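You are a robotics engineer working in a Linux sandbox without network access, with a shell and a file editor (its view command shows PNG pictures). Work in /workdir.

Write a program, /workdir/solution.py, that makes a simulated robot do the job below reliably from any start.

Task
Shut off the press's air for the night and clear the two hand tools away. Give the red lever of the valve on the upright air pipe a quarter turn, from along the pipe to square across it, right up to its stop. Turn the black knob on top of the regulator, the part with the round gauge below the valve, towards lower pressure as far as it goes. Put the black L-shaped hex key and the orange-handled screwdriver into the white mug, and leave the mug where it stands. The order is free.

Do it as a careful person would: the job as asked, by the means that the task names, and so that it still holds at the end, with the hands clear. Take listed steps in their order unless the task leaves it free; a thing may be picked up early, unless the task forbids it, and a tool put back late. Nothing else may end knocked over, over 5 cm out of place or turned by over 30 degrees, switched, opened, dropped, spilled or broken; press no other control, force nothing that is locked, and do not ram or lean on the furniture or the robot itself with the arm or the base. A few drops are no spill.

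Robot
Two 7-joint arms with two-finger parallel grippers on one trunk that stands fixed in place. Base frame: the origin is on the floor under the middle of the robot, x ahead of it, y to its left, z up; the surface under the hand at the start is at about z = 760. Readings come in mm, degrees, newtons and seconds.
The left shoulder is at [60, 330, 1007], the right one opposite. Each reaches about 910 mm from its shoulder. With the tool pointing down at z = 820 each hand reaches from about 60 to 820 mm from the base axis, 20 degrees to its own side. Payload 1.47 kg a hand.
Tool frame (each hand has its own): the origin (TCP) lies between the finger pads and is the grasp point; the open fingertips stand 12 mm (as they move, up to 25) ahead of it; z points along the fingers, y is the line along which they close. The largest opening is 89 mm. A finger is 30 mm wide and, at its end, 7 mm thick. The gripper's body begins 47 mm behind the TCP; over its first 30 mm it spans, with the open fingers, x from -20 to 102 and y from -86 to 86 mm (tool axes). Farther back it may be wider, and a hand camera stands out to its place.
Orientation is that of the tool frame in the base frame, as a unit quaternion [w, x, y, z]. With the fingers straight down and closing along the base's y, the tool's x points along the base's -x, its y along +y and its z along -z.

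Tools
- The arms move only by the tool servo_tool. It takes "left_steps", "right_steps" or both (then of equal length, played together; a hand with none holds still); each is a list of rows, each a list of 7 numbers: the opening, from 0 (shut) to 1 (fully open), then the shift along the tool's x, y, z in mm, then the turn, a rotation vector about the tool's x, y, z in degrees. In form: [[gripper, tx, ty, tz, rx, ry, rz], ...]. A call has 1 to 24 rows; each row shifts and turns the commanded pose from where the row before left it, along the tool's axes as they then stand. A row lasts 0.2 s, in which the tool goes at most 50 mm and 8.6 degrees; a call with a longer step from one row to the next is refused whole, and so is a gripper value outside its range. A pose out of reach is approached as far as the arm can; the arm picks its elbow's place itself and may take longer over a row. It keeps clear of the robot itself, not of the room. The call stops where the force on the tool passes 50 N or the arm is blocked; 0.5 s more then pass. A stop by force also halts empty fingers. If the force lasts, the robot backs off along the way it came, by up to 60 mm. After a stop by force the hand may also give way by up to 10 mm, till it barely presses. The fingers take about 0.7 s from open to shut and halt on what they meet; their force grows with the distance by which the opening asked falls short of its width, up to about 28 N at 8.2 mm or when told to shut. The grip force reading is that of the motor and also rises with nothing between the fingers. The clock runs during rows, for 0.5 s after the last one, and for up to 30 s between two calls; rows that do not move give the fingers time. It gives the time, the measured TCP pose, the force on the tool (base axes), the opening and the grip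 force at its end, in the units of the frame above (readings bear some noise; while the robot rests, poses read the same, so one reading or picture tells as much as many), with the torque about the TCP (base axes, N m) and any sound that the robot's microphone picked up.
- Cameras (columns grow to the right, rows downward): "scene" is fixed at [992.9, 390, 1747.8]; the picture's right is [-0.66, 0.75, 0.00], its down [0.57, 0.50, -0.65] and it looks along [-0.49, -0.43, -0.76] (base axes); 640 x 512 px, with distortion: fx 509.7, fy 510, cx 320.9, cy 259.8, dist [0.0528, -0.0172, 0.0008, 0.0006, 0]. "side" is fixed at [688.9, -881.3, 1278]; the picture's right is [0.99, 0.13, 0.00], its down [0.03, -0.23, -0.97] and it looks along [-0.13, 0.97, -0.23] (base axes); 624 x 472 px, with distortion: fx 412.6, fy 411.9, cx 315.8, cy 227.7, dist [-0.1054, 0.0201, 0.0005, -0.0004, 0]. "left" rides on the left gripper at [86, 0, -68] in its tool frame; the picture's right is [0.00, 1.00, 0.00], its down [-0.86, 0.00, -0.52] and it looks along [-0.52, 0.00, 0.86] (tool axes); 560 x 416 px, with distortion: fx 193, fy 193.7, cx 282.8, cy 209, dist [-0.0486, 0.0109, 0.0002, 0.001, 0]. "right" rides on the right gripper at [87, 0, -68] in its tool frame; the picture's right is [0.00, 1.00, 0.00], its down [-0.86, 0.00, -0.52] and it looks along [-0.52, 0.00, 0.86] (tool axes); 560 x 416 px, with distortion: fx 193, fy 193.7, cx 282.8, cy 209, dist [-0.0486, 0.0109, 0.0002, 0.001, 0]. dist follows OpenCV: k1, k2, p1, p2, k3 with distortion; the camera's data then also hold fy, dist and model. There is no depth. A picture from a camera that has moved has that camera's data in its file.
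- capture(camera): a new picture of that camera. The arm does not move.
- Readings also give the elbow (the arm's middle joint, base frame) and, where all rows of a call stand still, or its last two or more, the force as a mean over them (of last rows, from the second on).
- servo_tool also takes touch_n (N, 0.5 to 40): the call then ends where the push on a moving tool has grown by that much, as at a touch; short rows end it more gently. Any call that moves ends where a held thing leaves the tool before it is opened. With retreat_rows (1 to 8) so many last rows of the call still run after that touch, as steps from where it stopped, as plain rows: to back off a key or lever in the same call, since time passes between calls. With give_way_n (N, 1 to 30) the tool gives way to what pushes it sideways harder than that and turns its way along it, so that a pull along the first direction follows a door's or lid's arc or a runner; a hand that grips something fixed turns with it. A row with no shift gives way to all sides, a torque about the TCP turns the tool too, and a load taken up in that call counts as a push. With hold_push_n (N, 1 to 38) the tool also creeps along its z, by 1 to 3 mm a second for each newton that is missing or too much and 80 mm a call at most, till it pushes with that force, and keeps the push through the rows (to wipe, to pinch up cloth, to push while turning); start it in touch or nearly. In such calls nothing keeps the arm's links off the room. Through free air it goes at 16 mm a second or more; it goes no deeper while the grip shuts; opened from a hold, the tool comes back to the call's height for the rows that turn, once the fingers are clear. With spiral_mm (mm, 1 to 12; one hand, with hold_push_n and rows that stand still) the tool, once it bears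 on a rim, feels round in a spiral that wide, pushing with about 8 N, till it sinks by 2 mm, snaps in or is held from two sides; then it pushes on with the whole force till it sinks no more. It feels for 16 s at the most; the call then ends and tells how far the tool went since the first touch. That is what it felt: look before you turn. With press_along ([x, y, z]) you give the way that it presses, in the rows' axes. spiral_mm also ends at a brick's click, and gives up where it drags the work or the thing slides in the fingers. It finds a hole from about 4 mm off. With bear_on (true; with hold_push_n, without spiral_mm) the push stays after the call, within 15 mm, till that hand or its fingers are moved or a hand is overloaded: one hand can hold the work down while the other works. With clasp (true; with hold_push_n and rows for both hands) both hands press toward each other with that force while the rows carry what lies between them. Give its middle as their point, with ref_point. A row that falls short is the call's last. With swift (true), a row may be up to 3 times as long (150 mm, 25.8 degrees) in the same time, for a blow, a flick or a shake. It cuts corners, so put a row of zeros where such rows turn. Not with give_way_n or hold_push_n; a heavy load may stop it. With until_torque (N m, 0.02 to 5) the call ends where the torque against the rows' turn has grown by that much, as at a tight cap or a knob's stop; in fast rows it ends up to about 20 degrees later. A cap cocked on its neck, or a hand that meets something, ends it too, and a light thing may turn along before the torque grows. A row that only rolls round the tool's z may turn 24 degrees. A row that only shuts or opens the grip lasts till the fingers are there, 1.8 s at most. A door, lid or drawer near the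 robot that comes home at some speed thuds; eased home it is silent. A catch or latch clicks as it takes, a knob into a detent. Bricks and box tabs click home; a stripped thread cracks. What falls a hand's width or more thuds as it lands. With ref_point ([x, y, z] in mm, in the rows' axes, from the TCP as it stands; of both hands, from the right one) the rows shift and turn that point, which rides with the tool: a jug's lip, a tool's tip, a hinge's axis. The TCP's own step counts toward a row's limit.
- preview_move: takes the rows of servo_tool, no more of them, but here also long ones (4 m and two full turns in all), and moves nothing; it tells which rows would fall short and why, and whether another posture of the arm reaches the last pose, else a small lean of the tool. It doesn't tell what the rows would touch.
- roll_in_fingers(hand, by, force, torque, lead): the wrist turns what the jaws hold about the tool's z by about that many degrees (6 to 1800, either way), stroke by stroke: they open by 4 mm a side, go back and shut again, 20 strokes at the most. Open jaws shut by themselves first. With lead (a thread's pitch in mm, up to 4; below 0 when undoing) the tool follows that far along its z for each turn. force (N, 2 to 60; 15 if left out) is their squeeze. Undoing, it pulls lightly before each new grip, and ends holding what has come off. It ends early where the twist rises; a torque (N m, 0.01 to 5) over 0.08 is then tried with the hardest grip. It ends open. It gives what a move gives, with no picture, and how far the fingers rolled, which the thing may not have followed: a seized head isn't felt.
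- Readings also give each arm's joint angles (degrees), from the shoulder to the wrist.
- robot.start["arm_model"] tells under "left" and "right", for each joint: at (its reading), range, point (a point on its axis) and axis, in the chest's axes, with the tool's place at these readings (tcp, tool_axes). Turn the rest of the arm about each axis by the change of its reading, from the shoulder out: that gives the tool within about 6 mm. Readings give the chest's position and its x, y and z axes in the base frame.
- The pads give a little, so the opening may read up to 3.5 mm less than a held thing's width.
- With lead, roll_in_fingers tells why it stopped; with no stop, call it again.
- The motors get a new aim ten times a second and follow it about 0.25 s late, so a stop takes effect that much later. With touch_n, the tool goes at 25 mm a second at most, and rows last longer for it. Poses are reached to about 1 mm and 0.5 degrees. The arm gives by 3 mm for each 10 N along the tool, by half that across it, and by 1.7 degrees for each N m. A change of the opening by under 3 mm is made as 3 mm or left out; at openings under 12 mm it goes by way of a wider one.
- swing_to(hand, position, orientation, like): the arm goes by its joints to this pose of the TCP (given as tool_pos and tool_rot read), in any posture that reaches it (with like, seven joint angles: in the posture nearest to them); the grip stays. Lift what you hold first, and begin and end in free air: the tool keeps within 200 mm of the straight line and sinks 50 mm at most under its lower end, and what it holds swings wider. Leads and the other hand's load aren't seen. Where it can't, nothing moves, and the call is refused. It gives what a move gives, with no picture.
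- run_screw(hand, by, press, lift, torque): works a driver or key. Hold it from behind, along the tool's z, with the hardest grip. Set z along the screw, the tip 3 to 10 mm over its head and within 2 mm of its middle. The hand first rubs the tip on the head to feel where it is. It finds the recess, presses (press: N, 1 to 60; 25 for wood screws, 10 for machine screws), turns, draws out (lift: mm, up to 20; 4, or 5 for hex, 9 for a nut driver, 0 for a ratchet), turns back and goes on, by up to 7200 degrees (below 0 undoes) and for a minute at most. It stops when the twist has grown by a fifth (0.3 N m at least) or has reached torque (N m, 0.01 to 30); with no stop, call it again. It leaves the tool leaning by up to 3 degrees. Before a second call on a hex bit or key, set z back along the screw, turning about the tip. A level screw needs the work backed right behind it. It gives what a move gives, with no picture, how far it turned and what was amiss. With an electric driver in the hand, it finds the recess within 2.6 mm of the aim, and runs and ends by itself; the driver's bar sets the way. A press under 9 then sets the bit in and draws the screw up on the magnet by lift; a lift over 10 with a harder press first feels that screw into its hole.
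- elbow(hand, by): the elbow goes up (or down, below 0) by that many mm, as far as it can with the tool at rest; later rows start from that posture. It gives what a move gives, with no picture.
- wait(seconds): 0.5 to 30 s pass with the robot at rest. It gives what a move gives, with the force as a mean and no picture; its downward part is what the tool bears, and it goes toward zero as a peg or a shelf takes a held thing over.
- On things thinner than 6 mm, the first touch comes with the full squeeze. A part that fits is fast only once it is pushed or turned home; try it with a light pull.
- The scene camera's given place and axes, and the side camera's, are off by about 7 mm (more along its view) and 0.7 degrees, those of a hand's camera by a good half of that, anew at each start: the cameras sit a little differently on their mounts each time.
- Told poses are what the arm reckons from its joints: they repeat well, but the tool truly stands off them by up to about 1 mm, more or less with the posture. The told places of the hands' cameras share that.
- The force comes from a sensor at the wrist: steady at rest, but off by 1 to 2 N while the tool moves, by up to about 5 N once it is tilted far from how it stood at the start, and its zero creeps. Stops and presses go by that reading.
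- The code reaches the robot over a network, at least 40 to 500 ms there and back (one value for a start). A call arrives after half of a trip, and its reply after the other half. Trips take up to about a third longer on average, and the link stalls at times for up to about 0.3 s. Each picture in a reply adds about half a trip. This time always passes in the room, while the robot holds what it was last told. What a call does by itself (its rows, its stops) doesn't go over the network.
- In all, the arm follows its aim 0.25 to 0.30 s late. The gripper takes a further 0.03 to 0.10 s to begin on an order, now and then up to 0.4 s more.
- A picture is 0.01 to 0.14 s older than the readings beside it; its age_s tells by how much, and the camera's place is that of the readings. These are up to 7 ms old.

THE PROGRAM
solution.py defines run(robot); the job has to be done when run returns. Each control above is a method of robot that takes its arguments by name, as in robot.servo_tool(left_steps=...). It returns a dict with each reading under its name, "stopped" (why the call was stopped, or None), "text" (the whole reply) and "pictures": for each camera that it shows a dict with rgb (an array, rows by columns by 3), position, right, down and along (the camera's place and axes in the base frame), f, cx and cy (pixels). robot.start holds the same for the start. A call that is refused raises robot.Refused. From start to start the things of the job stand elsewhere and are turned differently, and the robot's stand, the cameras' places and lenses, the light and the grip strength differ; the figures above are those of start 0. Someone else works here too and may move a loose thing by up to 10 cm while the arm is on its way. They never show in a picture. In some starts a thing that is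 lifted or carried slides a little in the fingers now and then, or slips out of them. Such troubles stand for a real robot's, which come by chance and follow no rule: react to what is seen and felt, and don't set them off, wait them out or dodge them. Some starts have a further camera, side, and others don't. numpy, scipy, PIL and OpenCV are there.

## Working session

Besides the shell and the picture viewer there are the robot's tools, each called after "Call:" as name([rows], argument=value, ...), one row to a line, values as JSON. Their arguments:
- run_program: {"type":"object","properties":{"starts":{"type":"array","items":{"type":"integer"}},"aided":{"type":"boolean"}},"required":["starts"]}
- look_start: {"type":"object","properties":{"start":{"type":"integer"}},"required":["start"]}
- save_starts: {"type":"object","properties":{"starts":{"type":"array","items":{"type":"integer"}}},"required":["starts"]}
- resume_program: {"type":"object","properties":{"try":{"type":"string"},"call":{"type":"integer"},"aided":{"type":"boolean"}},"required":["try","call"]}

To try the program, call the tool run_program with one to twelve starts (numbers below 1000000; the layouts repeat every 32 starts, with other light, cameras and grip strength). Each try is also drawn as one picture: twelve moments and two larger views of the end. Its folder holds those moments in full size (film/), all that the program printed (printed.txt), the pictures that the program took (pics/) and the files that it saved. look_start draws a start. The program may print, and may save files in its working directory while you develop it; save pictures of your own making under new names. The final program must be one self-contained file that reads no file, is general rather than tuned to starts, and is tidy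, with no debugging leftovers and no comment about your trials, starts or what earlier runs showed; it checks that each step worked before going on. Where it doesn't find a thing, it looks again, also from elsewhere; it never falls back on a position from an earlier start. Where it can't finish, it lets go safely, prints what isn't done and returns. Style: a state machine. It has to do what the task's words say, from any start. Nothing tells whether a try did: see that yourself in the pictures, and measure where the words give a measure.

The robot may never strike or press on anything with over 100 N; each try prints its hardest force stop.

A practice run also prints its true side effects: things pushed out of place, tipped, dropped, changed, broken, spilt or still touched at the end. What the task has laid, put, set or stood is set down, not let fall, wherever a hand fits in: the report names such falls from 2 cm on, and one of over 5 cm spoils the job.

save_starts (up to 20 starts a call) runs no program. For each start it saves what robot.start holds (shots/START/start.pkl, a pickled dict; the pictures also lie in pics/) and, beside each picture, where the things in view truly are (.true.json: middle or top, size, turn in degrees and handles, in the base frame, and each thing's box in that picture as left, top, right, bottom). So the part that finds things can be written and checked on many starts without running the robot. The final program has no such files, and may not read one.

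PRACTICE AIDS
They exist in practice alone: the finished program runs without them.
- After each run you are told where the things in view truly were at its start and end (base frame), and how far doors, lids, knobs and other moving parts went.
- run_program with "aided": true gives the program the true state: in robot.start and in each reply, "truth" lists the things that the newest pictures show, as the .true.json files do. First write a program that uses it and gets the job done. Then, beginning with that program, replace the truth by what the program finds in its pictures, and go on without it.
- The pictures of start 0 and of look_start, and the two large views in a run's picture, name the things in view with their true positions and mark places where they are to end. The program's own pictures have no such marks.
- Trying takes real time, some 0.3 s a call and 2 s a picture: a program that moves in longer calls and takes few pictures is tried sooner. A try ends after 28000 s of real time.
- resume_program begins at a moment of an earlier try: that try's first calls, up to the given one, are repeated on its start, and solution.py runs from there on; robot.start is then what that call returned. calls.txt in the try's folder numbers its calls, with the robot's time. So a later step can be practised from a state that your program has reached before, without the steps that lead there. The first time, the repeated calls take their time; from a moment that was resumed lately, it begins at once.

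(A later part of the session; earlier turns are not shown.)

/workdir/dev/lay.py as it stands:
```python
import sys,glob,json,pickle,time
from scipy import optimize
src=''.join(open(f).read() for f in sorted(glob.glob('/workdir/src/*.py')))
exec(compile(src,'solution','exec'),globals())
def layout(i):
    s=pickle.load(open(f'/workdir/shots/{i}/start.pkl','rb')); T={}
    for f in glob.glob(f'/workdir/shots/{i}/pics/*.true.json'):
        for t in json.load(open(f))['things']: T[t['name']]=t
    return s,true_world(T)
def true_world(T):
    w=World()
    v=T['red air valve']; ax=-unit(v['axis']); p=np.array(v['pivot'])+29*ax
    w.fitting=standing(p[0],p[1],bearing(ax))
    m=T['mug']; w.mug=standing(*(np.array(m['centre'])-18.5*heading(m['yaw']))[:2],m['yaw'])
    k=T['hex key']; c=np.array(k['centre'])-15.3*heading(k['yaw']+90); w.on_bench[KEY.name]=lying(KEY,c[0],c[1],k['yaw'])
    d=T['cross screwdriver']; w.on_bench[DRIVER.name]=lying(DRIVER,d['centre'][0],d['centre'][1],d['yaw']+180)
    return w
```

```bash
cd /workdir && cat src/j_job.py; cat aided/z_log.py; cat dev/brief.sh; cat dev/t3.py
```

```text
# ---------------------------------------------------------------- the job

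@dataclass
class Step:
    """A planned piece of work."""
    state: object                # the state that carries it out
    work: object                 # makes the work for a hand from what is known
    part: HandTool = None        # what is taken, and how
    route: Route = None


@dataclass
class Retreat:
    """How a hand that is at work gets away if that work fails."""
    hand: str
    opening: float
    way_back: tuple = ()         # the poses by which what it holds is set down again


class Job:
    """The state machine: each state is a method that gives the next state, or None at the end."""
    GOALS = {"knob": "the knob is not at its stop", "valve": "the valve's lever is not at its stop",
             KEY.name: "the hex key is not in the mug", DRIVER.name: "the screwdriver is not in the mug"}
    TRIES = {"knob": 4, "valve": 5, KEY.name: 24, DRIVER.name: 14}
    MOST_SETBACKS = 40

    def __init__(self, robot):
        self.world = World()
        self.planner = Planner(robot.start, self.world)
        self.body = Body(robot, self.planner)
        self.eyes = Eyes(robot, self.body, self.world)
        self.turned = set()
        self.tries, self.setbacks, self.fetched = Counter(), Counter(), Counter()
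        self.goal = self.step = self.retreat = None
        self.bad_prop = False

    def run(self):
        state = self.locate
        while state:
            try:
                state = state()
            except Setback as setback:
                print(f"Setback in '{state.__name__}': {setback}.")
                self.setbacks[self.goal] += 1
                state = self.recover

    def open_goals(self):
        return [goal for goal in self.GOALS if goal not in self.turned and goal not in self.world.in_mug]

    # ------------------------------------------------------------ states that look and decide

    def locate(self):
        return self.survey if self.eyes.locate_fitting() else self.finish

    def survey(self):
        self.eyes.survey()
        return self.choose

    def choose(self):
        """Plan the next step of the first goal that is open and has tries left.

        The knob comes first, while the gauge still follows it, and the key needs the screwdriver as a prop.
        """
        self.goal = next((goal for goal in self.open_goals() if self.tries[goal] < self.TRIES[goal]), None)
        if self.goal is None:
            return self.finish
        self.tries[self.goal] += 1
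        self.planner.whim = np.clip(0.5 * self.setbacks[self.goal] - 0.5, 0, 1.5)
        for step in self.steps(self.goal):
            step.route = step.route or self.body.best_route(step.work)
            if step.route:
                self.step = step
                return self.approach
        self.tries[self.goal] += self.TRIES[self.goal] // 5
        return self.survey

    def steps(self, goal):
        """The steps that lead towards a goal, best first."""
        world = self.world
        if goal == "knob":
            yield Step(self.turn_knob, lambda hand: knob_work(world.fitting))
        elif goal == "valve":
            yield Step(self.push_lever, lambda hand: lever_work(world.fitting, world.lever))
        elif world.mug is None or goal not in world.on_bench:
            return
        elif goal == DRIVER.name:
            yield self.stowing(DRIVER)
            yield from self.fetching(DRIVER)
        elif slope(world.on_bench[goal]) >= PROPPED:
            yield self.stowing(RAISED_KEY)
            yield from self.fetching(KEY, DRIVER)
        elif DRIVER.name in world.on_bench:
            if self.bad_prop:
                yield from self.fetching(DRIVER)
            within_reach = self.body.best_route(pinch_work(world.on_bench[goal]))
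            if within_reach:
                yield from self.propping()
            if self.fetched.total() > 6:
                yield self.stowing(KEY)
            yield from self.fetching(DRIVER, KEY) if within_reach else self.fetching(KEY, DRIVER)
            yield self.stowing(KEY)
        elif DRIVER.name in world.in_mug or self.tries[goal] > 8:
            yield self.stowing(KEY)
            yield from self.fetching(KEY)

    def stowing(self, part):
        return Step(self.stow, lambda hand: pick_work(part, self.world.on_bench[part.name], self.world), part)

    def fetching(self, *tools):
        """Ways to bring a tool to a handier place; the one that has been fetched least often comes first."""
        for tool, lift in itertools.product(sorted(tools, key=lambda tool: self.fetched[tool.name]), (1, 45)):
            if tool.name in self.world.on_bench:
                yield Step(self.fetch, lambda hand, tool=tool, lift=lift: fetch_work(
                    tool, self.world, self.planner.arms[hand].shoulder, lift), KEY if tool is KEY else SHAFT)

    def propping(self):
        """Ways to lean the key on the screwdriver's shaft so that the fingers can then reach round it."""
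        world = self.world
        for lift in (1, 24):
            steps = [Step(self.prop, lambda hand, which=which, lift=lift: prop_work(world, which, lift), KEY)
                     for which in LEANINGS]
            for step in steps:
                step.route = self.body.best_route(step.work)
            for step in sorted((step for step in steps if step.route), key=lambda step: step.route.cost):
                flat, world.on_bench[KEY.name] = world.on_bench[KEY.name], step.route.option.detail
                can_follow = self.body.best_route(self.stowing(RAISED_KEY).work)
                world.on_bench[KEY.name] = flat
                if can_follow:
                    yield step

    def approach(self):
        """Stand off, look at the work from there, and plan it afresh."""
        step, world = self.step, self.world
        hand = step.route.hand
        self.body.begin(step.route, WIDEST)
        if step.part is None:
            angle = self.eyes.pointer(hand, LEVER_OUTLINE, PIVOT)
            if self.goal == "valve" and angle is None:
                raise Setback("the lever can't be made out")
            if self.goal == "valve":
                world.lever = float(np.clip(angle, 0, 88))
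        else:
            before = load_of(step.part, world.on_bench[step.part.name])
            if not self.see_tools(hand, step.part.name):
                raise Setback(f"the {step.part.name} is not where it was")
            if np.abs(load_of(step.part, world.on_bench[step.part.name]) - before).max() > 10:
                return self.choose
        step.route = self.body.route_from_here(hand, step.work(hand))
        return step.state if step.route else self.choose

    def see_tools(self, hand, needed):
        """Look at the tools on the bench from where the hand is; tells whether the needed one was found."""
        view = self.eyes.view(hand)
        return needed in [name for name in (DRIVER.name, KEY.name)
                          if name in self.world.on_bench and self.eyes.confirm(name, view)]

    # ------------------------------------------------------------ states that work

    def turn_knob(self):
        """Turn the knob anticlockwise, stroke by stroke, to its stop; then read the gauge.

        A stroke may also bind on its way, and a weak grip may slip at the stop. So the stop is sure when two fresh
        grips running meet it at once, or when the fingers have gone much farther than the knob can.
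        """
        body, hand, option = self.body, self.step.route.hand, self.step.route.option
        (stand_off, first, middle, last), (stroke, ahead) = option.poses, option.detail
        self.reach_in(hand, KNOB_OPENING, stand_off, first, 45)
        up, rows = Z @ first[1], int(np.ceil(stroke / 3))
        torque = 0.3 + 0.1 * min(self.setbacks["knob"], 2)
        met = total = 0
        while met < 2 and total < 1.3 * KNOB_TRAVEL:
            if abs(body.grip(hand, 0) - 2 * KNOB_RADIUS) > 5:
                raise Setback("the fingers did not close on the knob")
            before, body.aim[hand] = body.pose(hand)[1], last
            stopped = body.servo(hand, [(0, 0, 0, *(up * stroke / rows))] * rows,
                                 ref_point=[0, 0, ahead], until_torque=torque)
            went = np.degrees(rotvec(body.pose(hand)[1] @ before.T)[2])
            total, met = total + max(went, 3), met + 1 if stopped and went < 15 else 0
            if stopped:
                body.servo(hand, [(0, 0, 0, *(up * 3))] * 2, ref_point=[0, 0, ahead])
                body.aim[hand] = body.pose(hand)
            body.grip(hand, KNOB_OPENING)
            body.go(hand, *([middle, first] if went > stroke / 2 else [first]))
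        self.leave(hand, stand_off)
        if total < 30 and not self.setbacks["knob"]:
            raise Setback("the knob hardly turns")
        needle = self.eyes.pointer(hand, NEEDLE_OUTLINE, DIAL)
        if needle is not None and abs(wrap(needle - NEEDLE_AT_ZERO)) > 8:
            raise Setback("the gauge still shows pressure")
        self.turned.add("knob")
        return self.choose

    def push_lever(self):
        """Push the lever round with the shut fingers till it goes no farther; then look at it."""
        body, world, hand, option = self.body, self.world, self.step.route.hand, self.step.route.option
        push = option.detail
        self.reach_in(hand, 0, *option.poses[:2], 25)
        lag = np.zeros(3)
        for _ in range(30):
            before = world.lever
            goal = before + (12 if 8 < before < 76 else 5.5)
            R = lever_pose(world.fitting, goal)[1]
            stopped = body.follow(hand, [shifted(push.pose(goal)[0], R @ lag)], 25)
            world.lever = push.angle(body.pose(hand)[0])
            lag = (body.aim[hand][0] - body.pose(hand)[0]) @ R
            if stopped or world.lever > 100 or (world.lever > 80 and world.lever - before < 1.5):
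                break
        eased = shifted(body.pose(hand), -7 * R[:, 1])
        self.leave(hand, eased, backed(eased, 90))
        angle = self.eyes.pointer(hand, LEVER_OUTLINE, PIVOT)
        if angle is None or angle < 87:
            raise Setback("the lever is not seen square across the pipe")
        world.lever = 90.0
        self.turned.add("valve")
        return self.choose

    def fetch(self):
        """Bring a tool to a handier place. If that takes the key off the shaft, the screwdriver lies badly."""
        part = self.step.part
        self.fetched[part.name] += 1
        self.bad_prop = part is KEY and (self.bad_prop or slope(self.world.on_bench[KEY.name]) >= PROPPED)
        return self.choose if self.slide() else self.survey

    def prop(self):
        """Lay the key's long arm on the screwdriver's shaft, and look whether it lies there."""
        if not self.slide():
            return self.survey
        if slope(self.world.on_bench[KEY.name]) < PROPPED:
            raise Setback("the hex key does not lie on the shaft")
        return self.choose

    def stow(self):
        """Take a tool, stand it in the mug, and look whether it is there."""
        body, hand, part = self.body, self.step.route.hand, self.step.part
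        stand_off, grip, lifted, over, inside, away = self.step.route.option.poses
        self.take(hand, part, stand_off, grip)
        self.carry(hand, [lifted], 20)
        self.retreat.way_back = (lifted, shifted(grip, 25 * Z), grip)
        self.carry(hand, [over], 25)
        if self.eyes.mug_has_moved():
            raise Setback("the mug is not where it was")
        self.retreat.way_back = (over, *self.retreat.way_back)
        body.follow(hand, [inside], touch_n=3)
        if body.width(hand) > 2 and np.linalg.norm(body.pose(hand)[0] - inside[0]) > 20:
            raise Setback(f"the {part.name} met something on its way into the mug")
        self.retreat.way_back = ()
        body.grip(hand, part.release)
        self.leave(hand, away, pace=20)
        self.world.in_mug[part.name] = (np.zeros(3), (MUG_RIM - MUG_FLOOR) * Z)
        if not self.eyes.look_into_mug() or part.name not in self.world.in_mug:
            raise Setback(f"the {part.name} is not seen in the mug")
        del self.world.on_bench[part.name]
        return self.choose

    def recover(self):
        """Set down what is held, let go and back off."""
        body, retreat, self.retreat = self.body, self.retreat, None
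        if retreat:
            hand = retreat.hand
            if retreat.way_back and body.width(hand) > 2:
                body.follow(hand, retreat.way_back[:-1], 20) or body.follow(hand, retreat.way_back[-1:], touch_n=4)
            body.grip(hand, retreat.opening)
            body.follow(hand, [backed(body.pose(hand), 80)], 20)
        if self.setbacks.total() >= self.MOST_SETBACKS:
            return self.finish
        if self.world.fitting is None:
            return self.locate
        return self.choose if self.goal in ("knob", "valve") else self.survey

    def finish(self):
        for hand in HANDS:
            try:
                self.body.park(hand)
            except Setback as setback:
                print(f"The {hand} arm stays where it is: {setback}.")
        left = [self.GOALS[goal] for goal in self.open_goals()]
        print(f"Not done: {'; '.join(left)}." if left else "Done.")

    # ------------------------------------------------------------ moves that the states share

    def reach_in(self, hand, opening, stand_off, goal, feel):
        """Go in to the goal, feeling the way over the last part."""
        self.body.grip(hand, opening)
        self.retreat = Retreat(hand, opening)
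        self.body.go(hand, stand_off, backed(goal, feel))
        self.body.follow(hand, [goal], touch_n=5)
        if np.linalg.norm(self.body.pose(hand)[0] - goal[0]) > 6:
            raise Setback("the fingers met something on their way in")

    def take(self, hand, part, stand_off, grip):
        """Close the fingers on a tool; round a thin one they first feel for the bench.

        They bear on it to get low enough round the flat key, and by as much as the lower one rises in closing.
        """
        body = self.body
        if part.tip_clearance:
            self.reach_in(hand, part.opening, stand_off, grip, 36)
        else:
            self.reach_in(hand, part.opening, stand_off, shifted(grip, 4 * Z), 32)
            body.follow(hand, [shifted(grip, -4 * Z)], 3, touch_n=4)
            press = 4.5 if part is KEY else part.opening / 2 * abs(grip[1][2, 1])
            body.follow(hand, [shifted(body.aim[hand], -press * Z)], 4)
        if not 0.7 * part.thickness < body.grip(hand, 0) < 1.3 * part.thickness + 3:
            raise Setback(f"the fingers did not close on the {part.name}")

    def slide(self):
        """Pinch a tool, take it low over the bench and let it go; tells whether it is then seen there."""
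        body, hand, part = self.body, self.step.route.hand, self.step.part
        stand_off, grip, *way, away = self.step.route.option.poses
        self.take(hand, part, stand_off, grip)
        rise = (body.pose(hand)[0] - grip[0]) * Z
        try:
            self.carry(hand, [shifted(pose, rise) for pose in way], 14)
        finally:
            self.eyes.last_states[part.name][:2] += (body.pose(hand)[0] - grip[0])[:2]
        body.grip(hand, part.release)
        self.leave(hand, away)
        return self.see_tools(hand, part.name)

    def carry(self, hand, poses, pace):
        stopped = self.body.follow(hand, poses, pace)
        if self.body.width(hand) < 2:
            raise Setback(f"the {self.step.part.name} slipped out of the fingers")
        if stopped:
            raise Setback(f"the {self.step.part.name} was stopped on its way ({stopped})")

    def leave(self, hand, *poses, pace=36.0):
        self.body.go(hand, *poses, pace=pace)
        self.retreat = None


def run(robot):
    Job(robot).run()


# ---------------------------------------------------------------- development log (not in the final program)
import pickle, time as _time
np.set_printoptions(suppress=True)


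def _true_states(T):
    out = {}
    if 'hex key' in T:
        k = T['hex key']; off = np.array(k['centre']) - k['handles'][0]; side = heading(k['yaw'] + 90)
        fl = off @ side < 0; c = np.array(k['centre']) - 15.3 * side * (-1 if fl else 1)
        sl = np.degrees(np.arcsin(np.clip((k['foot_top_z'][1] - k['foot_top_z'][0] - 5) / 95, 0, 1)))
        out[KEY.name] = (c[0], c[1], k['yaw'], sl)
    if 'cross screwdriver' in T:
        d = T['cross screwdriver']; out[DRIVER.name] = (d['centre'][0], d['centre'][1], d['yaw'] + 180, -4.2)
    if 'mug' in T:
        m = T['mug']; out['mug'] = (*(np.array(m['centre']) - 18.5 * heading(m['yaw']))[:2], m['yaw'], 0)
    if 'red air valve' in T:
        v = T['red air valve']; ax = -unit(v['axis']); p = np.array(v['pivot']) + 29 * ax
        out['fitting'] = (p[0], p[1], bearing(ax), 0)
    return out


class _Spy:
    def __init__(self, robot):
        self.robot, self.start, self.Refused = robot, robot.start, robot.Refused
        self.T = {t['name']: t for t in robot.start.get('truth', [])}
        self.seen, self.n, self.last, self.tag, self.calls = {}, 0, robot.start, 'start', 0
        self.watch(robot.start)

    def watch(self, r):
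        for t in r.get('truth', []):
            self.T[t['name']] = t
            if t['name'] in ('hex key', 'cross screwdriver', 'mug') and np.abs(np.array(t['centre']) - self.seen.get(t['name'], np.zeros(3))).max() > 3:
                self.seen[t['name']] = np.array(t['centre']); print('        true', t['name'], t['centre'], t['yaw'], t['tilt'])

    def __getattr__(self, name):
        def call(**k):
            try:
                r = getattr(self.robot, name)(**k)
            except self.Refused as e:
                print('     REFUSED', name, str(e)[:200]); raise
            self.calls += 1
            if name == 'capture':
                self.n += 1
                rd = {a: v for a, v in self.last.items() if a not in ('pictures', 'text', 'truth')}
                self.watch(r)
                pickle.dump((r['pictures'][k['camera']], rd, dict(self.T), [t['name'] for t in r.get('truth', [])]), open(f'{self.n:02d}_{self.tag}.pkl', 'wb'))
                print(f'   picture {self.n:02d}', k['camera'])
                return r
            if r['stopped'] and 'passed its limit' in r['stopped']:
                h = k.get('hand') or ('left' if 'left_steps' in k else 'right')
                print('     FORCE', name, h, self.last[h + '_joint angles'], '->', r[h + '_joint angles'], 'like', np.round(k.get('like', 0), 1).tolist(), r[h + '_width'], r[h + '_tool_pos'], r[h + '_ft_force'], r[h + '_torque'], r['stopped'][:90], r.get('sound'))
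            self.last = r
            if name == 'servo_tool':
                h = 'left' if 'left_steps' in k else 'right'
                if r['stopped'] or self.tag in ('stow', 'fetch', 'prop', 'recover', 'push_lever') or self.tag == 'turn_knob' and 'until_torque' in k:
                    print(f"     #{self.calls} t={r['time_s']:.0f} {h[0]} n{len(k[h + '_steps'])}", r[h + '_tool_pos'], 'F', r[h + '_ft_force'], 'w', r[h + '_width'], (r[h + '_torque'], round(k.get('until_torque', 0), 2)) if self.tag == 'turn_knob' else '', (r['stopped'] or '')[:75], r.get('sound') or '')
            elif r['stopped']:
                print('     STOPPED', name, r['stopped'])
            self.watch(r)
            return r
        return call


def run(robot):
    spy = _Spy(robot)
    job = Job(spy)
    began = _time.process_time()

    def err(name, pose):
        t = _true_states(spy.T).get(name)
        mine = np.array([*pose[0][:2], bearing(pose[1][:, 0]), slope(pose)])
        return f'{mine.round(1)}' + ('' if t is None else f' err {np.r_[mine[:2] - t[:2], wrap(mine[2:] - t[2:])].round(1)}')

    def spied(fn, show):
        def inner(*a, **k):
            r = fn(*a, **k); show(r, *a); return r
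        inner.__name__ = fn.__name__
        return inner
    g = globals()
    for name in FINDERS:
        FINDERS[name] = spied(FINDERS[name], lambda r, *a, name=name: print(f'   find {name} {r[1]:.2f}', None if r[0] is None else r[0][[0, 1, 3]].round()))
    for name in ('find_fitting', 'find_pointer', 'orange_in_mug', 'streak_in_mug', 'camera_offset', 'bared_bench'):
        g[name] = spied(g[name], lambda r, *a, name=name: print('  ', name, [None if x is None else np.round(x, 2).tolist() for x in (r if isinstance(r, tuple) else [r])]))
    w = job.world
    job.planner.swing_path = spied(job.planner.swing_path, lambda r, *a: r or print('   NOSWING', a[0], [np.round(x, 1).tolist() for x in a[1:]]))
    job.body.hop = spied(job.body.hop, lambda r, h, q: r or print('   BADHOP', h, q.round(1).tolist(), job.body.joints(h).tolist()))
    job.eyes.note = spied(job.eyes.note, lambda r, name, *a: print('   noted', name, err(name, w.mug if name == 'mug' else w.on_bench[name])))
    job.eyes.note_fitting = spied(job.eyes.note_fitting, lambda r, *a: w.lever < 3 and print('   fitting', err('fitting', w.fitting)))

    def entering(fn):
        def inner():
            spy.tag = fn.__name__
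            st = job.step
            more = f'{job.goal} {st.state.__name__} {st.part and st.part.name} {st.route.hand} n{len(st.route.option.poses)} cost {st.route.cost:.1f}' if fn.__name__ in ('approach', 'fetch', 'prop', 'stow', 'turn_knob', 'push_lever') else ''
            print(f"#{spy.calls} t={spy.last['time_s']:.0f} cpu={_time.process_time() - began:.0f} {fn.__name__.upper()} {more}")
            return fn()
        inner.__name__ = fn.__name__
        return inner
    for name in ('locate', 'survey', 'choose', 'approach', 'turn_knob', 'push_lever', 'fetch', 'prop', 'stow', 'recover', 'finish'):
        setattr(job, name, entering(getattr(job, name)))
    job.run()
    print(' ' * 3000)
#!/bin/bash
for d in /workdir/runs/$1*; do echo "== $(basename $d): $(grep -c 'picture' $d/printed.txt) pictures; $(grep -E '^#.*(SLIDE|FETCH|PROP|STOW|TURN_KNOB|PUSH_LEVER|SURVEY)' $d/printed.txt | awk '{printf "%s ", $4}' | sed 's/TURN_KNOB/K/g; s/PUSH_LEVER/V/g; s/SURVEY/?/g; s/SLIDE/sl/g; s/FETCH/f/g; s/PROP/p/g; s/STOW/ST/g')"; grep -E 'Setback|REFUSED|STOPPED|FORCE|NOSWING|BADHOP|Not done|Traceback|Error|stays' $d/printed.txt | cut -c1-420; done
from lay import *
s,w=layout(1027%32); w.lever=90; w.on_bench.pop(KEY.name); w.in_mug[DRIVER.name]=(np.zeros(3),88*Z)
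P=Planner(s,w); arm=P.arms['right']; q=np.array([[60.3, 28.5, 25.1, 127.4, -81.7, 101.6, -23.8]])
in_tool=np.vstack([PALM_BALLS,finger_balls(42)]); c=arm.balls(q,in_tool[:,:3]); rad=np.r_[LINK_BALLS[:,4],in_tool[:,3]]
for n,d in P.surroundings('right',P.arms['left'].parked):
    g=(d(c)-rad)[0][UPPER_ARM:]; i=g.argmin()+UPPER_ARM
    if g.min()<60: print(n,g.min().round(1),i-len(LINK_BALLS),c[0,i].round())
print(arm.pose(q[0]), arm.easy(q))
obs=P.surroundings('right',P.arms['left'].parked)
print(P.room('right',chain(q[0],arm.parked,20),42,obs,gap=22).round())
for up in (0,30,60,90,120):
    p,R=arm.pose(q[0]); qq,m=arm.settle(q,(p+up*Z)[None],R[None],10,1e-4)
    print(up,qq.round(),P.room('right',qq,42,obs,gap=22).round(),P.swing_path('right',qq[0],arm.parked,42,P.arms['left'].parked) is not None)
```

```bash
cd /workdir && cat src/g_sight.py src/h_find.py
```

```text
# ---------------------------------------------------------------- outlines

# Weights for the logarithms of red, green and blue: how the inside of an edge differs from its outside.
DARK, PALE, GREY, BLACK, RUBBER = (-1.2, 0, 0), (0, 0, 1.2), (-1.5, 0, 1.5), (-1.7, 0, 1.1), (-1.5, 0, 0.7)
RED, BRASS, ORANGE = (1.5, -1.5, 0), (0.8, 0.8, -1.6), (1.5, 0, -1.5)


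def edge(first, last, count, colour, out, radius=0.0, facing=(0, 0, 0)):
    """Bits of the outline of a line with that radius: place, tangent, outward side, seen from, colour, radius."""
    first, last = np.array(first, float), np.array(last, float)
    places = [first + (last - first) * (k + 0.5) / count for k in range(count)]
    return np.array([[*place, *unit(last - first), *out, *facing, *colour, radius] for place in places])


def bar(first, last, count, colour, radius):
    """Both sides of a round bar."""
    return [edge(a, b, count, colour, (0, 0, 0), radius) for a, b in ((first, last), (last, first))]


def ring(centre, radius, count, colour, side=1, facing=0, frame=np.eye(3)):
    """A circle about the frame's z; with facing, only its near (1) or far (-1) part counts."""
    bits = []
    for yaw in np.arange(count) * 360 / count:
        out, along = frame @ heading(yaw), frame @ heading(yaw + 90)
        place = centre + radius * out
        bits.append(edge(place - along, place + along, 1, colour, side * out, facing=facing * out))
    return np.vstack(bits)


def mirrored(bits):
    return np.vstack([bits, bits * ((1, -1, 1) * 4 + (1, 1, 1, 1))])


class Outline:
    """The edges of a thing in its own frame, in parts that all have to show."""

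    def __init__(self, *parts, seesaw=0.0):
        bits = np.vstack(parts).astype(np.float32)
        self.place, self.tangent, self.out, self.facing, self.colour = (bits[:, k:k + 3] for k in range(0, 15, 3))
        self.radius = bits[:, 15]
        self.parts = np.repeat(np.eye(len(parts), dtype=np.float32), [len(part) for part in parts], axis=0)
        self.seesaw = seesaw      # when it slopes, it rests this far from its origin

    def poses(self, states):
        """The poses for rows of x, y, z, yaw, pitch and roll."""
        points = states[:, :3] + self.seesaw * np.abs(np.sin(np.radians(states[:, 4:5]))) * Z
        return points, Rotation.from_euler("ZYX", states[:, 3:], degrees=True).as_matrix()

    def pose(self, state):
        points, turns = self.poses(state[None])
        return points[0], turns[0]


HAND_OUTLINE = Outline(
    mirrored(edge((11, 44.4, 9.2), (-11, 44.4, 9.2), 7, DARK, Z)),
    mirrored(edge((-14, 44.4, 6), (-14, 44.4, -24), 7, DARK, -X)),
    mirrored(edge((14.5, 47, 10.1), (14.5, 50, 10.1), 3, DARK, Z)),
    mirrored(edge((14.5, 53.5, -6), (14.5, 53.7, -24), 7, DARK, Y)),
    mirrored(edge((11.4, 64.4, -40), (11.4, 71.4, -47), 7, DARK, Y)),
    edge((26.7, -25, -49.1), (26.7, 25, -49.1), 10, PALE, Z))
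KEY_OUTLINE = Outline(
    *bar((-46, 0, 0), (-2, 0, 0), 5, BLACK, 2.9), *bar((-2, 0, 0), (40, 0, 0), 5, BLACK, 2.9),
    *bar((45, 7, 0), (45, 32, 0), 4, BLACK, 2.9), np.vstack(bar((-44, 0, 0), (44, 0, 0), 4, GREY, 2.9)),
    np.vstack([edge((-46, -1, 0), (-46, 1, 0), 2, BLACK, -X, 2), edge((44, 31.5, 0), (46, 31.5, 0), 2, BLACK, Y, 2)]),
    seesaw=KEY_BEND)
DRIVER_GRIP = np.vstack(bar((29, 0, 0), (43, 0, 0), 2, RUBBER, 15) + bar((43, 0, 0), (83, 0, 0), 5, RUBBER, 16.2))
DRIVER_OUTLINE = Outline(
    DRIVER_GRIP, DRIVER_GRIP,
    np.vstack([edge((26.5, -7, 12.2), (26.5, 7, 12.2), 6, GREY, -X), edge((86, -9, 15), (86, 9, 15), 3, GREY, X)]),
    *bar((-8, 0, 0), (-98, 0, 0), 9, GREY, 3))
MUG_OUTLINE = Outline(
    ring(MUG_RIM * Z, MUG_OUTER + 0.5, 40, PALE, facing=-1),
    ring(MUG_RIM * Z, MUG_INNER - 0.5, 20, np.multiply(PALE, 2), side=-1))
HANDLE_OUTLINE = Outline(*bar((48, 0, 838), (72, 0, 832), 6, PALE, 7))
LEVER_OUTLINE = Outline(
    *(edge((0, 5.5 * side, SLEEVE[0] + 3), (0, 5.5 * side, SLEEVE[1] - 3), 9, RED, side * Y, 3.5) for side in (1, -1)),
    np.vstack([edge((0, -6, SLEEVE[0] + 3), (0, 6, SLEEVE[0] + 3), 3, RED, -Z, 3),
               edge((0, -6, SLEEVE[1] - 3), (0, 6, SLEEVE[1] - 3), 3, RED, Z, 3)]))
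NEEDLE_OUTLINE = Outline(*bar((-1, 0, 3), (-1, 0, 18), 8, (0.8, -2, 0), 0.8))
BENCH_EDGE = edge((-620, BENCH_SIDE, BENCH), (-60, BENCH_SIDE, BENCH), 16, ORANGE, Y)


def fitting_outline(lever, *more):
    """The lever at that angle, the valve's body, the dial and the knob."""
    R, sleeve = turn(-X, lever), LEVER_OUTLINE
    return Outline(
        np.column_stack([sleeve.place @ R.T + PIVOT, sleeve.tangent @ R.T, sleeve.out @ R.T, sleeve.facing,
                         sleeve.colour, sleeve.radius]),
        np.vstack(bar((0, 0, 1094), (0, 0, 1118), 4, BRASS, 15)),
        ring(DIAL, DIAL_RADIUS, 20, PALE, frame=axes(X, Z)),
        np.vstack([*bar(KNOB + 4 * Z, KNOB + 26 * Z, 4, DARK, KNOB_RADIUS),
                   ring(KNOB, KNOB_RADIUS, 12, DARK, facing=1)]), *more)


# ---------------------------------------------------------------- matching outlines to pictures

# What an open hand hides from its own camera, in the tool's frame; this is the left half.
OWN_HAND = np.array([(20, 0, -45), (20, 33, -45), (-17, 48, -32), (-17, 42, -25), (-17, 42, 14), (17, 42, 14),
                     (17, 54, 14), (17, 60, -22), (17, 76, -32), (17, 100, -62), (30, 110, -95), (50, 0, -95)], float)


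class View:
    """A picture and its camera; a hand's camera comes with the tool's pose."""

    def __init__(self, picture, tool=None):
        self.picture, self.tool = picture, tool
        self.told = np.array(picture["position"], float)
        self.eye = self.told
        self.R = np.array([picture["right"], picture["down"], picture["along"]], float).T
        rgb = cv2.GaussianBlur(np.asarray(picture["rgb"], np.float32), (0, 0), 0.6)
        self.image = np.dstack([np.log(rgb + 10), np.ones(rgb.shape[:2], np.float32)])

    def mount(self, offset):
        """Take the camera as standing this far from its told place in the tool's frame, and blank out the hand."""
        self.eye = self.told + self.tool[1] @ offset
        corners = np.vstack([OWN_HAND, OWN_HAND[::-1] * (1, -1, 1)])
        border = np.vstack([chain(a, b, 6) for a, b in zip(corners, corners[1:])])
        pixels = self.pixels((out_of(self.tool, border) - self.eye) @ self.R)
        clear = np.ones(self.image.shape[:2], np.float32)
        cv2.fillPoly(clear, [np.round(pixels).astype(np.int32)], 0)
        self.image[..., 3] = clear

    def pixels(self, seen):
        """Pixels of points in the camera's frame."""
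        k1, k2, p1, p2, k3 = self.picture.get("dist", (0,) * 5)
        depth = np.maximum(seen[..., 2], 1e-3)
        x, y = np.clip(seen[..., 0] / depth, -3, 3), np.clip(seen[..., 1] / depth, -3, 3)
        square = x * x + y * y
        scale = 1 + square * (k1 + square * (k2 + square * k3))
        u = x * scale + 2 * p1 * x * y + p2 * (square + 2 * x * x)
        v = y * scale + p1 * (square + 2 * y * y) + 2 * p2 * x * y
        focal = self.picture["f"]
        u, v = focal * u + self.picture["cx"], self.picture.get("fy", focal) * v + self.picture["cy"]
        return np.stack([u, v], -1) - 0.5

    def colours(self, seen):
        """The logarithms of the colours at a table of points in the camera's frame, and whether each shows."""
        found = cv2.remap(self.image, self.pixels(seen).astype(np.float32), None, cv2.INTER_LINEAR)
        return found[..., :3], (found[..., 3] > 0.99) & (seen[..., 2] > 20)

    def colours_at(self, points):
        return self.colours((points - self.eye) @ self.R)

    def contrast(self, outline, states, slack, gain):
        """For each state and bit of the outline: how well the edge shows, and whether it is in sight."""
        points, turns = outline.poses(states)
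        to_camera = (turns.transpose(0, 2, 1) @ self.R).astype(np.float32)
        ray = outline.place - ((self.eye - points)[:, None] @ turns).astype(np.float32)
        normal = np.cross(outline.tangent, ray)
        normal /= np.sqrt((normal ** 2).sum(-1, keepdims=True)) + 1e-6
        normal *= np.where((normal * outline.out).sum(-1, keepdims=True) < 0, np.float32(-1), np.float32(1))
        seen, normal = ray @ to_camera, normal @ to_camera
        step = np.float32(slack / self.picture["f"]) * np.abs(seen[..., 2])
        inward = np.where(outline.radius > 0, np.maximum(outline.radius - step, 0), -step)
        inside, shown_in = self.colours(seen + inward[..., None] * normal)
        outside, shown_out = self.colours(seen + (outline.radius + step)[..., None] * normal)
        shown = shown_in & shown_out & ((ray * outline.facing).sum(-1) <= 0)
        return np.tanh(gain * ((inside - outside) * outline.colour).sum(-1)) * shown, shown


def match(views, outline, states, slack=1.5, strict=0.0):
    """How well an outline shows in each state, up to 1; a strict match minds the worst part more than the contrast."""
    scores = []
    for first in range(0, len(states), 4000):
        some = states[first:first + 4000]
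        contrast, shown = map(sum, zip(*(view.contrast(outline, some, slack, 0.7 + 3 * strict) for view in views)))
        counts = np.maximum(shown.astype(np.float32) @ outline.parts, 0.5 * outline.parts.sum(0))
        parts = contrast @ outline.parts / counts
        scores.append((1 - strict) * parts.mean(1) + strict * parts.min(1))
    return np.concatenate(scores)


def refine(views, outline, state, spread, rounds=8):
    """The best state near this one, by ever closer random trials; also how well it matches."""
    rng = np.random.default_rng(0)
    for shrink in 0.65 ** np.arange(rounds):
        trials = np.vstack([state, state + rng.normal(size=(250, 6)) * spread * shrink])
        scores = match(views, outline, trials, 1 + 2 * shrink)
        state = trials[np.argsort(-scores)[:1 if shrink > 0.5 else 6]].mean(0)
    return state, match(views, outline, state[None], 2.5, 0.5)[0]


def search(view, outline, states, spread, last=None, keep=6):
    """The best of many rough states and the last known one once they are refined, and how well it matches."""
    found = [] if last is None else [refine([view], outline, last, spread)]
    scores = match([view], outline, states, 3.5, 0.25) if len(states) else []
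    while len(found) < keep and np.max(scores, initial=0) > 0.1:
        best = states[np.argmax(scores)]
        found.append(refine([view], outline, best, spread))
        apart = np.abs(states - best)
        scores = np.where((apart[:, :2].max(1) < 14) & (np.abs(wrap(apart[:, 3:])).max(1) < 25), 0, scores)
    return max(found, key=lambda pair: pair[1], default=(None, 0.0))


def camera_offset(views):
    """How far a hand's camera stands from its told place, going by the outline of the open fingers."""
    blank = [View(dict(view.picture, position=into(view.tool, view.told), right=view.R[:, 0] @ view.tool[1],
                       down=view.R[:, 1] @ view.tool[1], along=view.R[:, 2] @ view.tool[1])) for view in views]
    shifts = np.array([(*shift, 0, 0, 0) for shift in itertools.product(np.arange(-13.5, 14, 1.5), repeat=3)])
    best = shifts[match(blank, HAND_OUTLINE, shifts, 4).argmax()]
    return -refine(blank, HAND_OUTLINE, best, (2, 2, 2, 0, 0, 0))[0][:3]


# ---------------------------------------------------------------- finding things

NEARBY = 150.0           # how far from its last place a thing is looked for first


def states_at(points, *turns, back=0.0):
    """States for every point with every yaw, pitch and roll; the points lie that far along the thing's x."""
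    angles = np.tile(list(itertools.product(*turns)), (len(points), 1))
    points = np.repeat(points, np.prod([len(values) for values in turns]), axis=0)
    return np.hstack([points - back * heading(angles[:, 0]), angles])


def in_the_open(view, fitting, points):
    """Whether points on the bench lie clear of the press and the rods, and are seen from high enough."""
    x, y, _ = np.moveaxis(into(fitting, points), -1, 0)
    rays = unit(view.eye - points)
    free = ((x < -85) | (y > -300)) & (rays[..., 2] > 0.5)
    for name, distance in fixed_equipment(fitting):
        if name == "rods":
            free &= distance(points + 20 * rays) > 0
    return free


def bench_grid(view, fitting, step, last):
    """A table of points on the bench top, and which of them are in the open, near a last state if one is given."""
    x, y = np.mgrid[BENCH_FRONT - 45:120:step, -620:BENCH_SIDE + 37:step]
    points = out_of(fitting, np.stack([x, y, np.full(x.shape, BENCH)], -1))
    free = (x > BENCH_FRONT + 5) & (y < BENCH_SIDE - 5) & in_the_open(view, fitting, points)
    return points, free if last is None else free & (span(points, last) < NEARBY)


def dark_spots(view, fitting, last, height, width, count=1200):
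    """The points at that height over the bench where a dark bar of that width is likeliest to lie."""
    step = min(width / 3, 5)
    points, free = bench_grid(view, fitting, step, last)
    points = points + height * Z
    colours, shown = view.colours_at(points)
    tone = ndimage.gaussian_filter(colours @ (2, 0, -1), 0.2 * width / step)
    depth = (ndimage.grey_closing(tone, int(1.3 * width / step) * 2 + 1) - tone) * (free & shown)
    depth *= (depth >= ndimage.maximum_filter(depth, (3, 1))) | (depth >= ndimage.maximum_filter(depth, (1, 3)))
    order = np.argsort(-depth, axis=None)[:count]
    return points.reshape(-1, 3)[order[depth.ravel()[order] > 0.2]]


def find_key(view, fitting, last=None):
    spots = dark_spots(view, fitting, last, KEY.height, 6)
    states = states_at(spots, range(0, 360, 8), (0,) if last is None else (0, 11), (0, 180), back=20)
    return search(view, KEY_OUTLINE, states, (3, 3, 0, 4, 0, 0), last)


def key_slope(view, key, driver):
    """The key's slope; it is propped if it crosses the screwdriver's bright shaft and hides it there."""
    along_key, along_driver = crossing(key, driver)
    if not (-36 < along_key < 10 and -100 < along_driver < -4 and abs(key[1][:, 0] @ driver[1][:, 0]) < 0.9):
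        return 0.0
    x, y = np.mgrid[-9:9.1:0.5, -10:10.1:0.5]
    patch = out_of(key, along_key * X) + x[..., None] * key[1][:, 0] + y[..., None] * driver[1][:, 0]
    blue = np.exp(view.colours_at(patch)[0][..., 2])
    on_key, beside = (blue[:, lanes].mean(1) for lanes in (np.abs(y[0]) <= 1.5, np.abs(y[0]) >= 6))
    row = beside.argmax()
    hidden = on_key[row] - on_key.min() < 0.77 * (beside[row] - on_key.min())
    return propped_slope(driver, along_key, along_driver) if hidden and beside[row] > 1.6 * beside.min() else 0.0


def find_driver(view, fitting, last=None):
    spots = dark_spots(view, fitting, last, DRIVER.height, 30)
    states = states_at(spots, range(0, 360, 4), [DRIVER.droop], [0], back=56)
    shafts = states[:, :3] - 55 * heading(states[:, 3])
    return search(view, DRIVER_OUTLINE, states[in_the_open(view, fitting, shafts)], (4, 4, 0, 3, 0, 0), last)


def find_mug(view, fitting, last=None):
    points, free = bench_grid(view, fitting, 4, last)
    colours, shown = view.colours_at(points + (MUG_RIM - BENCH) * Z)
    pale = shown & (colours[..., 2] > np.maximum(colours[..., 0] - 0.25, np.percentile(view.image[..., 2], 55)))
    free &= ndimage.uniform_filter(pale.astype(float), 21) > 0.2
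    return search(view, MUG_OUTLINE, states_at(points[free] - BENCH * Z, [0], [0], [0]), (3, 3, 0, 0, 0, 0), last)


def find_fitting(view):
    """Try every distance and yaw towards each red patch of the picture."""
    yaws, pitches = np.radians(np.mgrid[-90:110:0.25, -35:50:0.25])
    rays = np.stack([np.cos(yaws), np.sin(yaws), -np.tan(pitches)], -1)
    colours, shown = view.colours_at(view.eye + 500 * rays)
    redness = (colours[..., 0] - colours[..., 1:].max(-1) - np.abs(colours[..., 1] - colours[..., 2])) * shown
    patches, count = ndimage.label(redness > 0.45)
    places = []
    for patch in range(1, count + 1):
        ray = rays[patches == patch]
        along = np.arange(120, 1100, 8.0)[:, None] * ray.mean(0) + view.eye
        if len(ray) > 12:
            places += list(along[np.abs(along[:, 2] - PIVOT[2] - np.mean(SLEEVE)) < 30] * (1, 1, 0))
    states = states_at(np.reshape(places, (-1, 3)), range(-70, 91, 5), [0], [0], back=PIVOT[0])
    return search(view, fitting_outline(0), states, (5, 5, 0, 4, 0, 0))


def find_pointer(view, outline, fitting, pivot):
    """The angle of the lever or the needle from straight up towards the fitting's y, and how well it matches."""
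    points = out_of(fitting, pivot + np.array(list(itertools.product([0], (-2, 0, 2), (-2, 0, 2)))))
    states = states_at(points, [bearing(fitting[1][:, 0])], [0], range(-180, 180, 3))
    state, score = search(view, outline, states, (1, 1, 1, 0, 0, 3), keep=2)
    return (None, 0.0) if state is None else (-state[5], score)


def find_handle(view, mug):
    states = states_at(mug[None], range(0, 360, 3), [0], [0])
    return states[match([view], HANDLE_OUTLINE, states, 3, 0.25).argmax(), 3]


def orange_in_mug(view, mug):
    """From above: the share of the mug's mouth in which the screwdriver's orange shows."""
    x, y = np.mgrid[-32:33, -32:33]
    colours, shown = view.colours_at(mug + np.stack([x, y, np.full(x.shape, MUG_RIM)], -1))
    return np.mean((shown & (colours[..., 0] - colours[..., 2] > 0.6))[np.hypot(x, y) < MUG_INNER - 3])


def streak_in_mug(view, mug):
    """From above: the bearing of the darkest narrow streak across the mug's inner wall, and how dark it is."""
    yaws = np.arange(0, 360, 2)
    points = heading(yaws)[:, None] * np.arange(26, 32)[:, None] + mug + MUG_RIM * Z
    green = view.colours_at(points)[0][..., 1]
    depth = np.median(ndimage.grey_closing(green, (17, 1), mode="wrap") - green, axis=1)
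    return yaws[depth.argmax()], depth.max()


def bared_bench(before, now, mug):
    """The share of the mug's place that has turned from white to the colour of wood between two fixed views."""
    x, y = np.mgrid[-64:65:2, -64:65:2]
    points = mug + (BENCH + MUG_RIM) / 2 * Z + np.stack([x, y], -1) @ now.R[:, :2].T
    warmer = (now.colours_at(points)[0] - before.colours_at(points)[0]) @ (1, 0, -1)
    return np.mean(warmer[np.hypot(x, y) <= 64] > 0.3)
```

```bash
cd /workdir && cat src/i_eyes.py; cat dev/sim.py; ls runs | tail -30
```

```text
# ---------------------------------------------------------------- looking

PIPE_SPOTS = ((850, 100), (800, 430), (850, -200), (950, 0), (950, 350), (750, -400))
BENCH_SPOTS = ((-520, -130), (-300, -200), (-300, 0), (-560, -340), (-560, 50), (-150, -120), (-430, -380))
CLOSE_BY, FROM_AFAR = (240, 300, 370), (370, 330, 410)
FINDERS = {"mug": find_mug, DRIVER.name: find_driver, KEY.name: find_key}
LEAST_MATCH = {"fitting": 0.5, "mug": 0.4, DRIVER.name: 0.55, KEY.name: 0.48}
DOUBT = 0.12             # a match that is this near to the least one is worth another look


class Eyes:
    """Looks with the hands' cameras and keeps the world up to date."""

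    def __init__(self, robot, body, world):
        self.robot, self.body, self.world = robot, body, world
        self.of_fingers = {hand: [View(robot.start["pictures"][hand], body.pose(hand))] for hand in HANDS}
        self.of_fitting = []
        self.of_scene = View(robot.start["pictures"]["scene"])
        self.offsets = {}
        self.last_states = {}
        self.shifts = itertools.cycle(((0, 0), (50, 60), (-40, -60), (60, -40), (-40, 50)))

    def capture(self, camera):
        return self.robot.capture(camera=camera)["pictures"][camera]

    def view(self, hand):
        """A new picture with open fingers; the first few of each hand also tell how its camera is mounted."""
        self.body.grip(hand, WIDEST)
        view = View(self.capture(hand), self.body.pose(hand))
        if len(self.of_fingers[hand]) < 5:
            self.of_fingers[hand].append(view)
            self.offsets[hand] = camera_offset(self.of_fingers[hand])
        for each in self.of_fingers[hand] + [view]:
            each.mount(self.offsets[hand])
        return view

    def look(self, target, distances, downs, yaws):
        """Take a camera to where it sees the target and give its picture, or None if neither gets there."""
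        route = self.body.best_route(look_work(np.array(target, float), distances, downs, yaws))
        if route is None:
            return None
        self.body.begin(route, WIDEST)
        return self.view(route.hand)

    def look_down(self, target, distances, fan=30):
        yaws = bearing(self.world.fitting[1][:, 0]) + np.arange(-fan, fan + 1, 15)
        return self.look(target, distances, (90, 80, 68), yaws)

    def locate_fitting(self):
        """Look along the back of the bench for the red lever, then make sure of it from close by."""
        world = self.world
        for x, y in PIPE_SPOTS:
            view = self.look((x, y, 930), (520, 580, 640), (26, 34), bearing((x, y / 2)) + np.arange(-20, 21, 10))
            for close in (False, True):
                state, score = find_fitting(view) if view else (None, 0.0)
                world.fitting = standing(*state[[0, 1, 3]]) if score > LEAST_MATCH["fitting"] else None
                if world.fitting is None:
                    break
                if close:
                    self.note_fitting(view)
                    return True
                view = self.look(out_of(world.fitting, (-20, -45, 1020)), (300, 260, 340), (22, 30),
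                                 state[3] + np.arange(-20, 21, 10))
        return False

    def note_fitting(self, view):
        """Fit the fitting and the bench's edge to all the pictures that were taken before the lever was moved."""
        world = self.world
        if world.lever < 3 and len(self.of_fitting) < 6:
            self.of_fitting.append(view)
            state = np.array([*world.fitting[0], bearing(world.fitting[1][:, 0]), 0, 0])
            state, _ = refine(self.of_fitting, fitting_outline(0, BENCH_EDGE), state, (3, 3, 0, 3, 0, 0))
            world.fitting = standing(*state[[0, 1, 3]])

    def pointer(self, hand, outline, pivot):
        """The angle of the lever or of the gauge's needle, or None if it can't be made out."""
        view = self.view(hand)
        self.note_fitting(view)
        angle, score = find_pointer(view, outline, self.world.fitting, pivot)
        return angle if score > 0.55 else None

    def note(self, name, view, state):
        """Enter a thing in the world."""
        world = self.world
        if name == "mug":
            world.mug = standing(*state[:2], find_handle(view, state[:3]))
        elif name == DRIVER.name:
            world.on_bench[name] = DRIVER_OUTLINE.pose(state)
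        else:
            driver = world.on_bench.get(DRIVER.name)
            state[4] = key_slope(view, KEY_OUTLINE.pose(state), driver) if driver else 0.0
            state, _ = refine([view], KEY_OUTLINE, state, (2, 2, 0, 2, 0, 0))
            world.on_bench[name] = KEY_OUTLINE.pose(state)
        self.last_states[name] = state

    def confirm(self, name, view):
        """Find a thing again near its last place, where a weaker match will do; tells whether it was found."""
        last = self.last_states[name]
        state, score = FINDERS[name](view, self.world.fitting, last)
        unmoved = span(state, last) < 8 and abs(wrap(state[3] - last[3])) < 6
        found = score > LEAST_MATCH[name] - DOUBT * unmoved
        if found:
            self.note(name, view, state)
        return found

    def seek(self, name, views, spots):
        """Find a thing in these pictures, adding more from above it or the spots till it is sure; tells if it was."""
        least, finds, doubted = LEAST_MATCH[name], [], []
        while True:
            finds += [(*FINDERS[name](view, self.world.fitting), view) for view in views[len(finds):]]
            state, score, best_view = max(finds, key=lambda find: find[1], default=(None, 0.0, None))
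            if abs(score - least) < DOUBT and all(span(state, place) > 40 for place in doubted):
                doubted.append(state)
                view = self.look_down((*state[:2], BENCH), CLOSE_BY)
            elif score < least + DOUBT and spots:
                view = self.look_down(*spots.pop(0))
            else:
                break
            if view:
                views.append(view)
                self.note_fitting(view)
        if score > least:
            self.note(name, best_view, state)
        return score > least

    def look_into_mug(self):
        """Note where the mug stands and what is in it; gives the picture, or None if the mug is not where it was."""
        world = self.world
        for _ in range(3):
            place = world.mug[0]
            view = self.look_down(place + MUG_RIM * Z, (260, 300, 350), fan=90)
            if not view or not self.confirm("mug", view):
                return None
            if np.linalg.norm(world.mug[0] - place) < 12:
                break
        if orange_in_mug(view, world.mug[0]) > 0.05:
            world.in_mug[DRIVER.name] = (np.zeros(3), (MUG_RIM - MUG_FLOOR) * Z)
        else:
            world.in_mug.clear()
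            yaw, depth = streak_in_mug(view, world.mug[0])
            if depth > 0.17:
                world.in_mug[KEY.name] = (4 * heading(yaw), 33 * heading(yaw) + (MUG_RIM - MUG_FLOOR) * Z)
        return view

    def mug_has_moved(self):
        """Whether the fixed camera now shows bare bench where it showed the mug."""
        view = View(self.capture("scene"))
        moved = bared_bench(self.of_scene, view, self.world.mug[0]) > 0.12
        if moved:
            self.of_scene = view
        return moved

    def survey(self):
        """Find the mug and the tools that are not in it, first where they were last, then from ever other spots."""
        world, shift = self.world, next(self.shifts)
        spots = [((*self.last_states[name][:2], BENCH), CLOSE_BY) for name in (KEY.name, DRIVER.name)
                 if name in self.last_states and name not in world.in_mug]
        spots += [(out_of(world.fitting, (*np.add(spot, shift), BENCH)), FROM_AFAR) for spot in BENCH_SPOTS]
        views = []
        view = world.mug and self.look_into_mug()
        view = view or self.seek("mug", views, spots) and self.look_into_mug()
        if view:
            views.append(view)
        else:
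            world.mug, world.in_mug = None, {}
        for name in (DRIVER.name, KEY.name):
            if name in world.in_mug or not self.seek(name, views, spots):
                world.on_bench.pop(name, None)
"""Play the planner's steps without the robot: sim.py fixed|random first last"""
from lay import *
mode=sys.argv[1]; ids=range(int(sys.argv[2]),int(sys.argv[3])) if len(sys.argv)==4 else [int(a) for a in sys.argv[3:]]
def scatter(w,rng):
    w.on_bench.clear()
    for tool in (DRIVER,KEY):
        while True:
            p=out_of(w.fitting,(rng.uniform(-600,-30),rng.uniform(-420,110),0))
            pose=lying(tool,p[0],p[1],rng.uniform(0,360),tool is KEY and rng.random()<0.3); b=load_of(tool,pose); q=into(w.fitting,b[:,:3])
            if q[:,0].min()>-625 and q[:,1].max()<145 and q[:,0].max()<20 and min((d(b[:,:3])-b[:,3]).min() for n,d in w.obstacles() if n!='bench')>8: break
        w.on_bench[tool.name]=pose
for i in ids:
    s,w0=layout(i%32)
    class R: start=s
    job=Job(R); w=job.world; w.fitting,w.mug,w.lever=w0.fitting,w0.mug,90; w.on_bench.update(w0.on_bench); job.turned={'knob','valve'}
    if mode=='random': scatter(w,np.random.default_rng(i))
    pos=lambda n: f'({w.on_bench[n][0][0]:.0f},{w.on_bench[n][0][1]:.0f})'
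    line=f'{i:3d} pipe {w.fitting[0][:2].round()} mug {w.mug[0][:2].round()} k{pos(KEY.name)} d{pos(DRIVER.name)}:'; t=time.time(); n=0
    job.TRIES={KEY.name:8,DRIVER.name:5}
    while True:
        nxt=job.choose()
        if nxt==job.finish: break
        if nxt==job.survey: line+=' STUCK'; continue
        st=job.step; o=st.route.option; n+=1
        if st.state==job.stow:
            h=heading(bearing(o.poses[4][1][:,2])); w.in_mug[st.part.name]=(4*h,33*h+88*Z); del w.on_bench[st.part.name]
            line+=f' {"FLAT" if st.part is KEY else "stow"}-{st.route.hand[0]}'
        else:
            w.on_bench[st.part.name]=o.detail
            if st.state==job.fetch: job.fetched[st.part.name]+=1
            line+=f' prop-{st.route.hand[0]}' if len(o.poses)==9 else f' f{st.part.name[0]}-{st.route.hand[0]}{pos(st.part.name)}'
    print(line,f'n={n}',f'{time.time()-t:.0f}s','FAILED' if job.open_goals() else '',flush=True)
032_start122
032_start123
032_start126
032_start150
032_start161
032_start201
032_start205
032_start207
033_start185
034_start1024
034_start1025
034_start1026
034_start1027
034_start1028
034_start1029
034_start1030
034_start1031
034_start1032
034_start1033
034_start1049
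035_start1027
035_start1028
035_start1049
036_start1049
037_start1049
038_start1049
039_start1027
040_start1028
041_start1028
042_start1027
```

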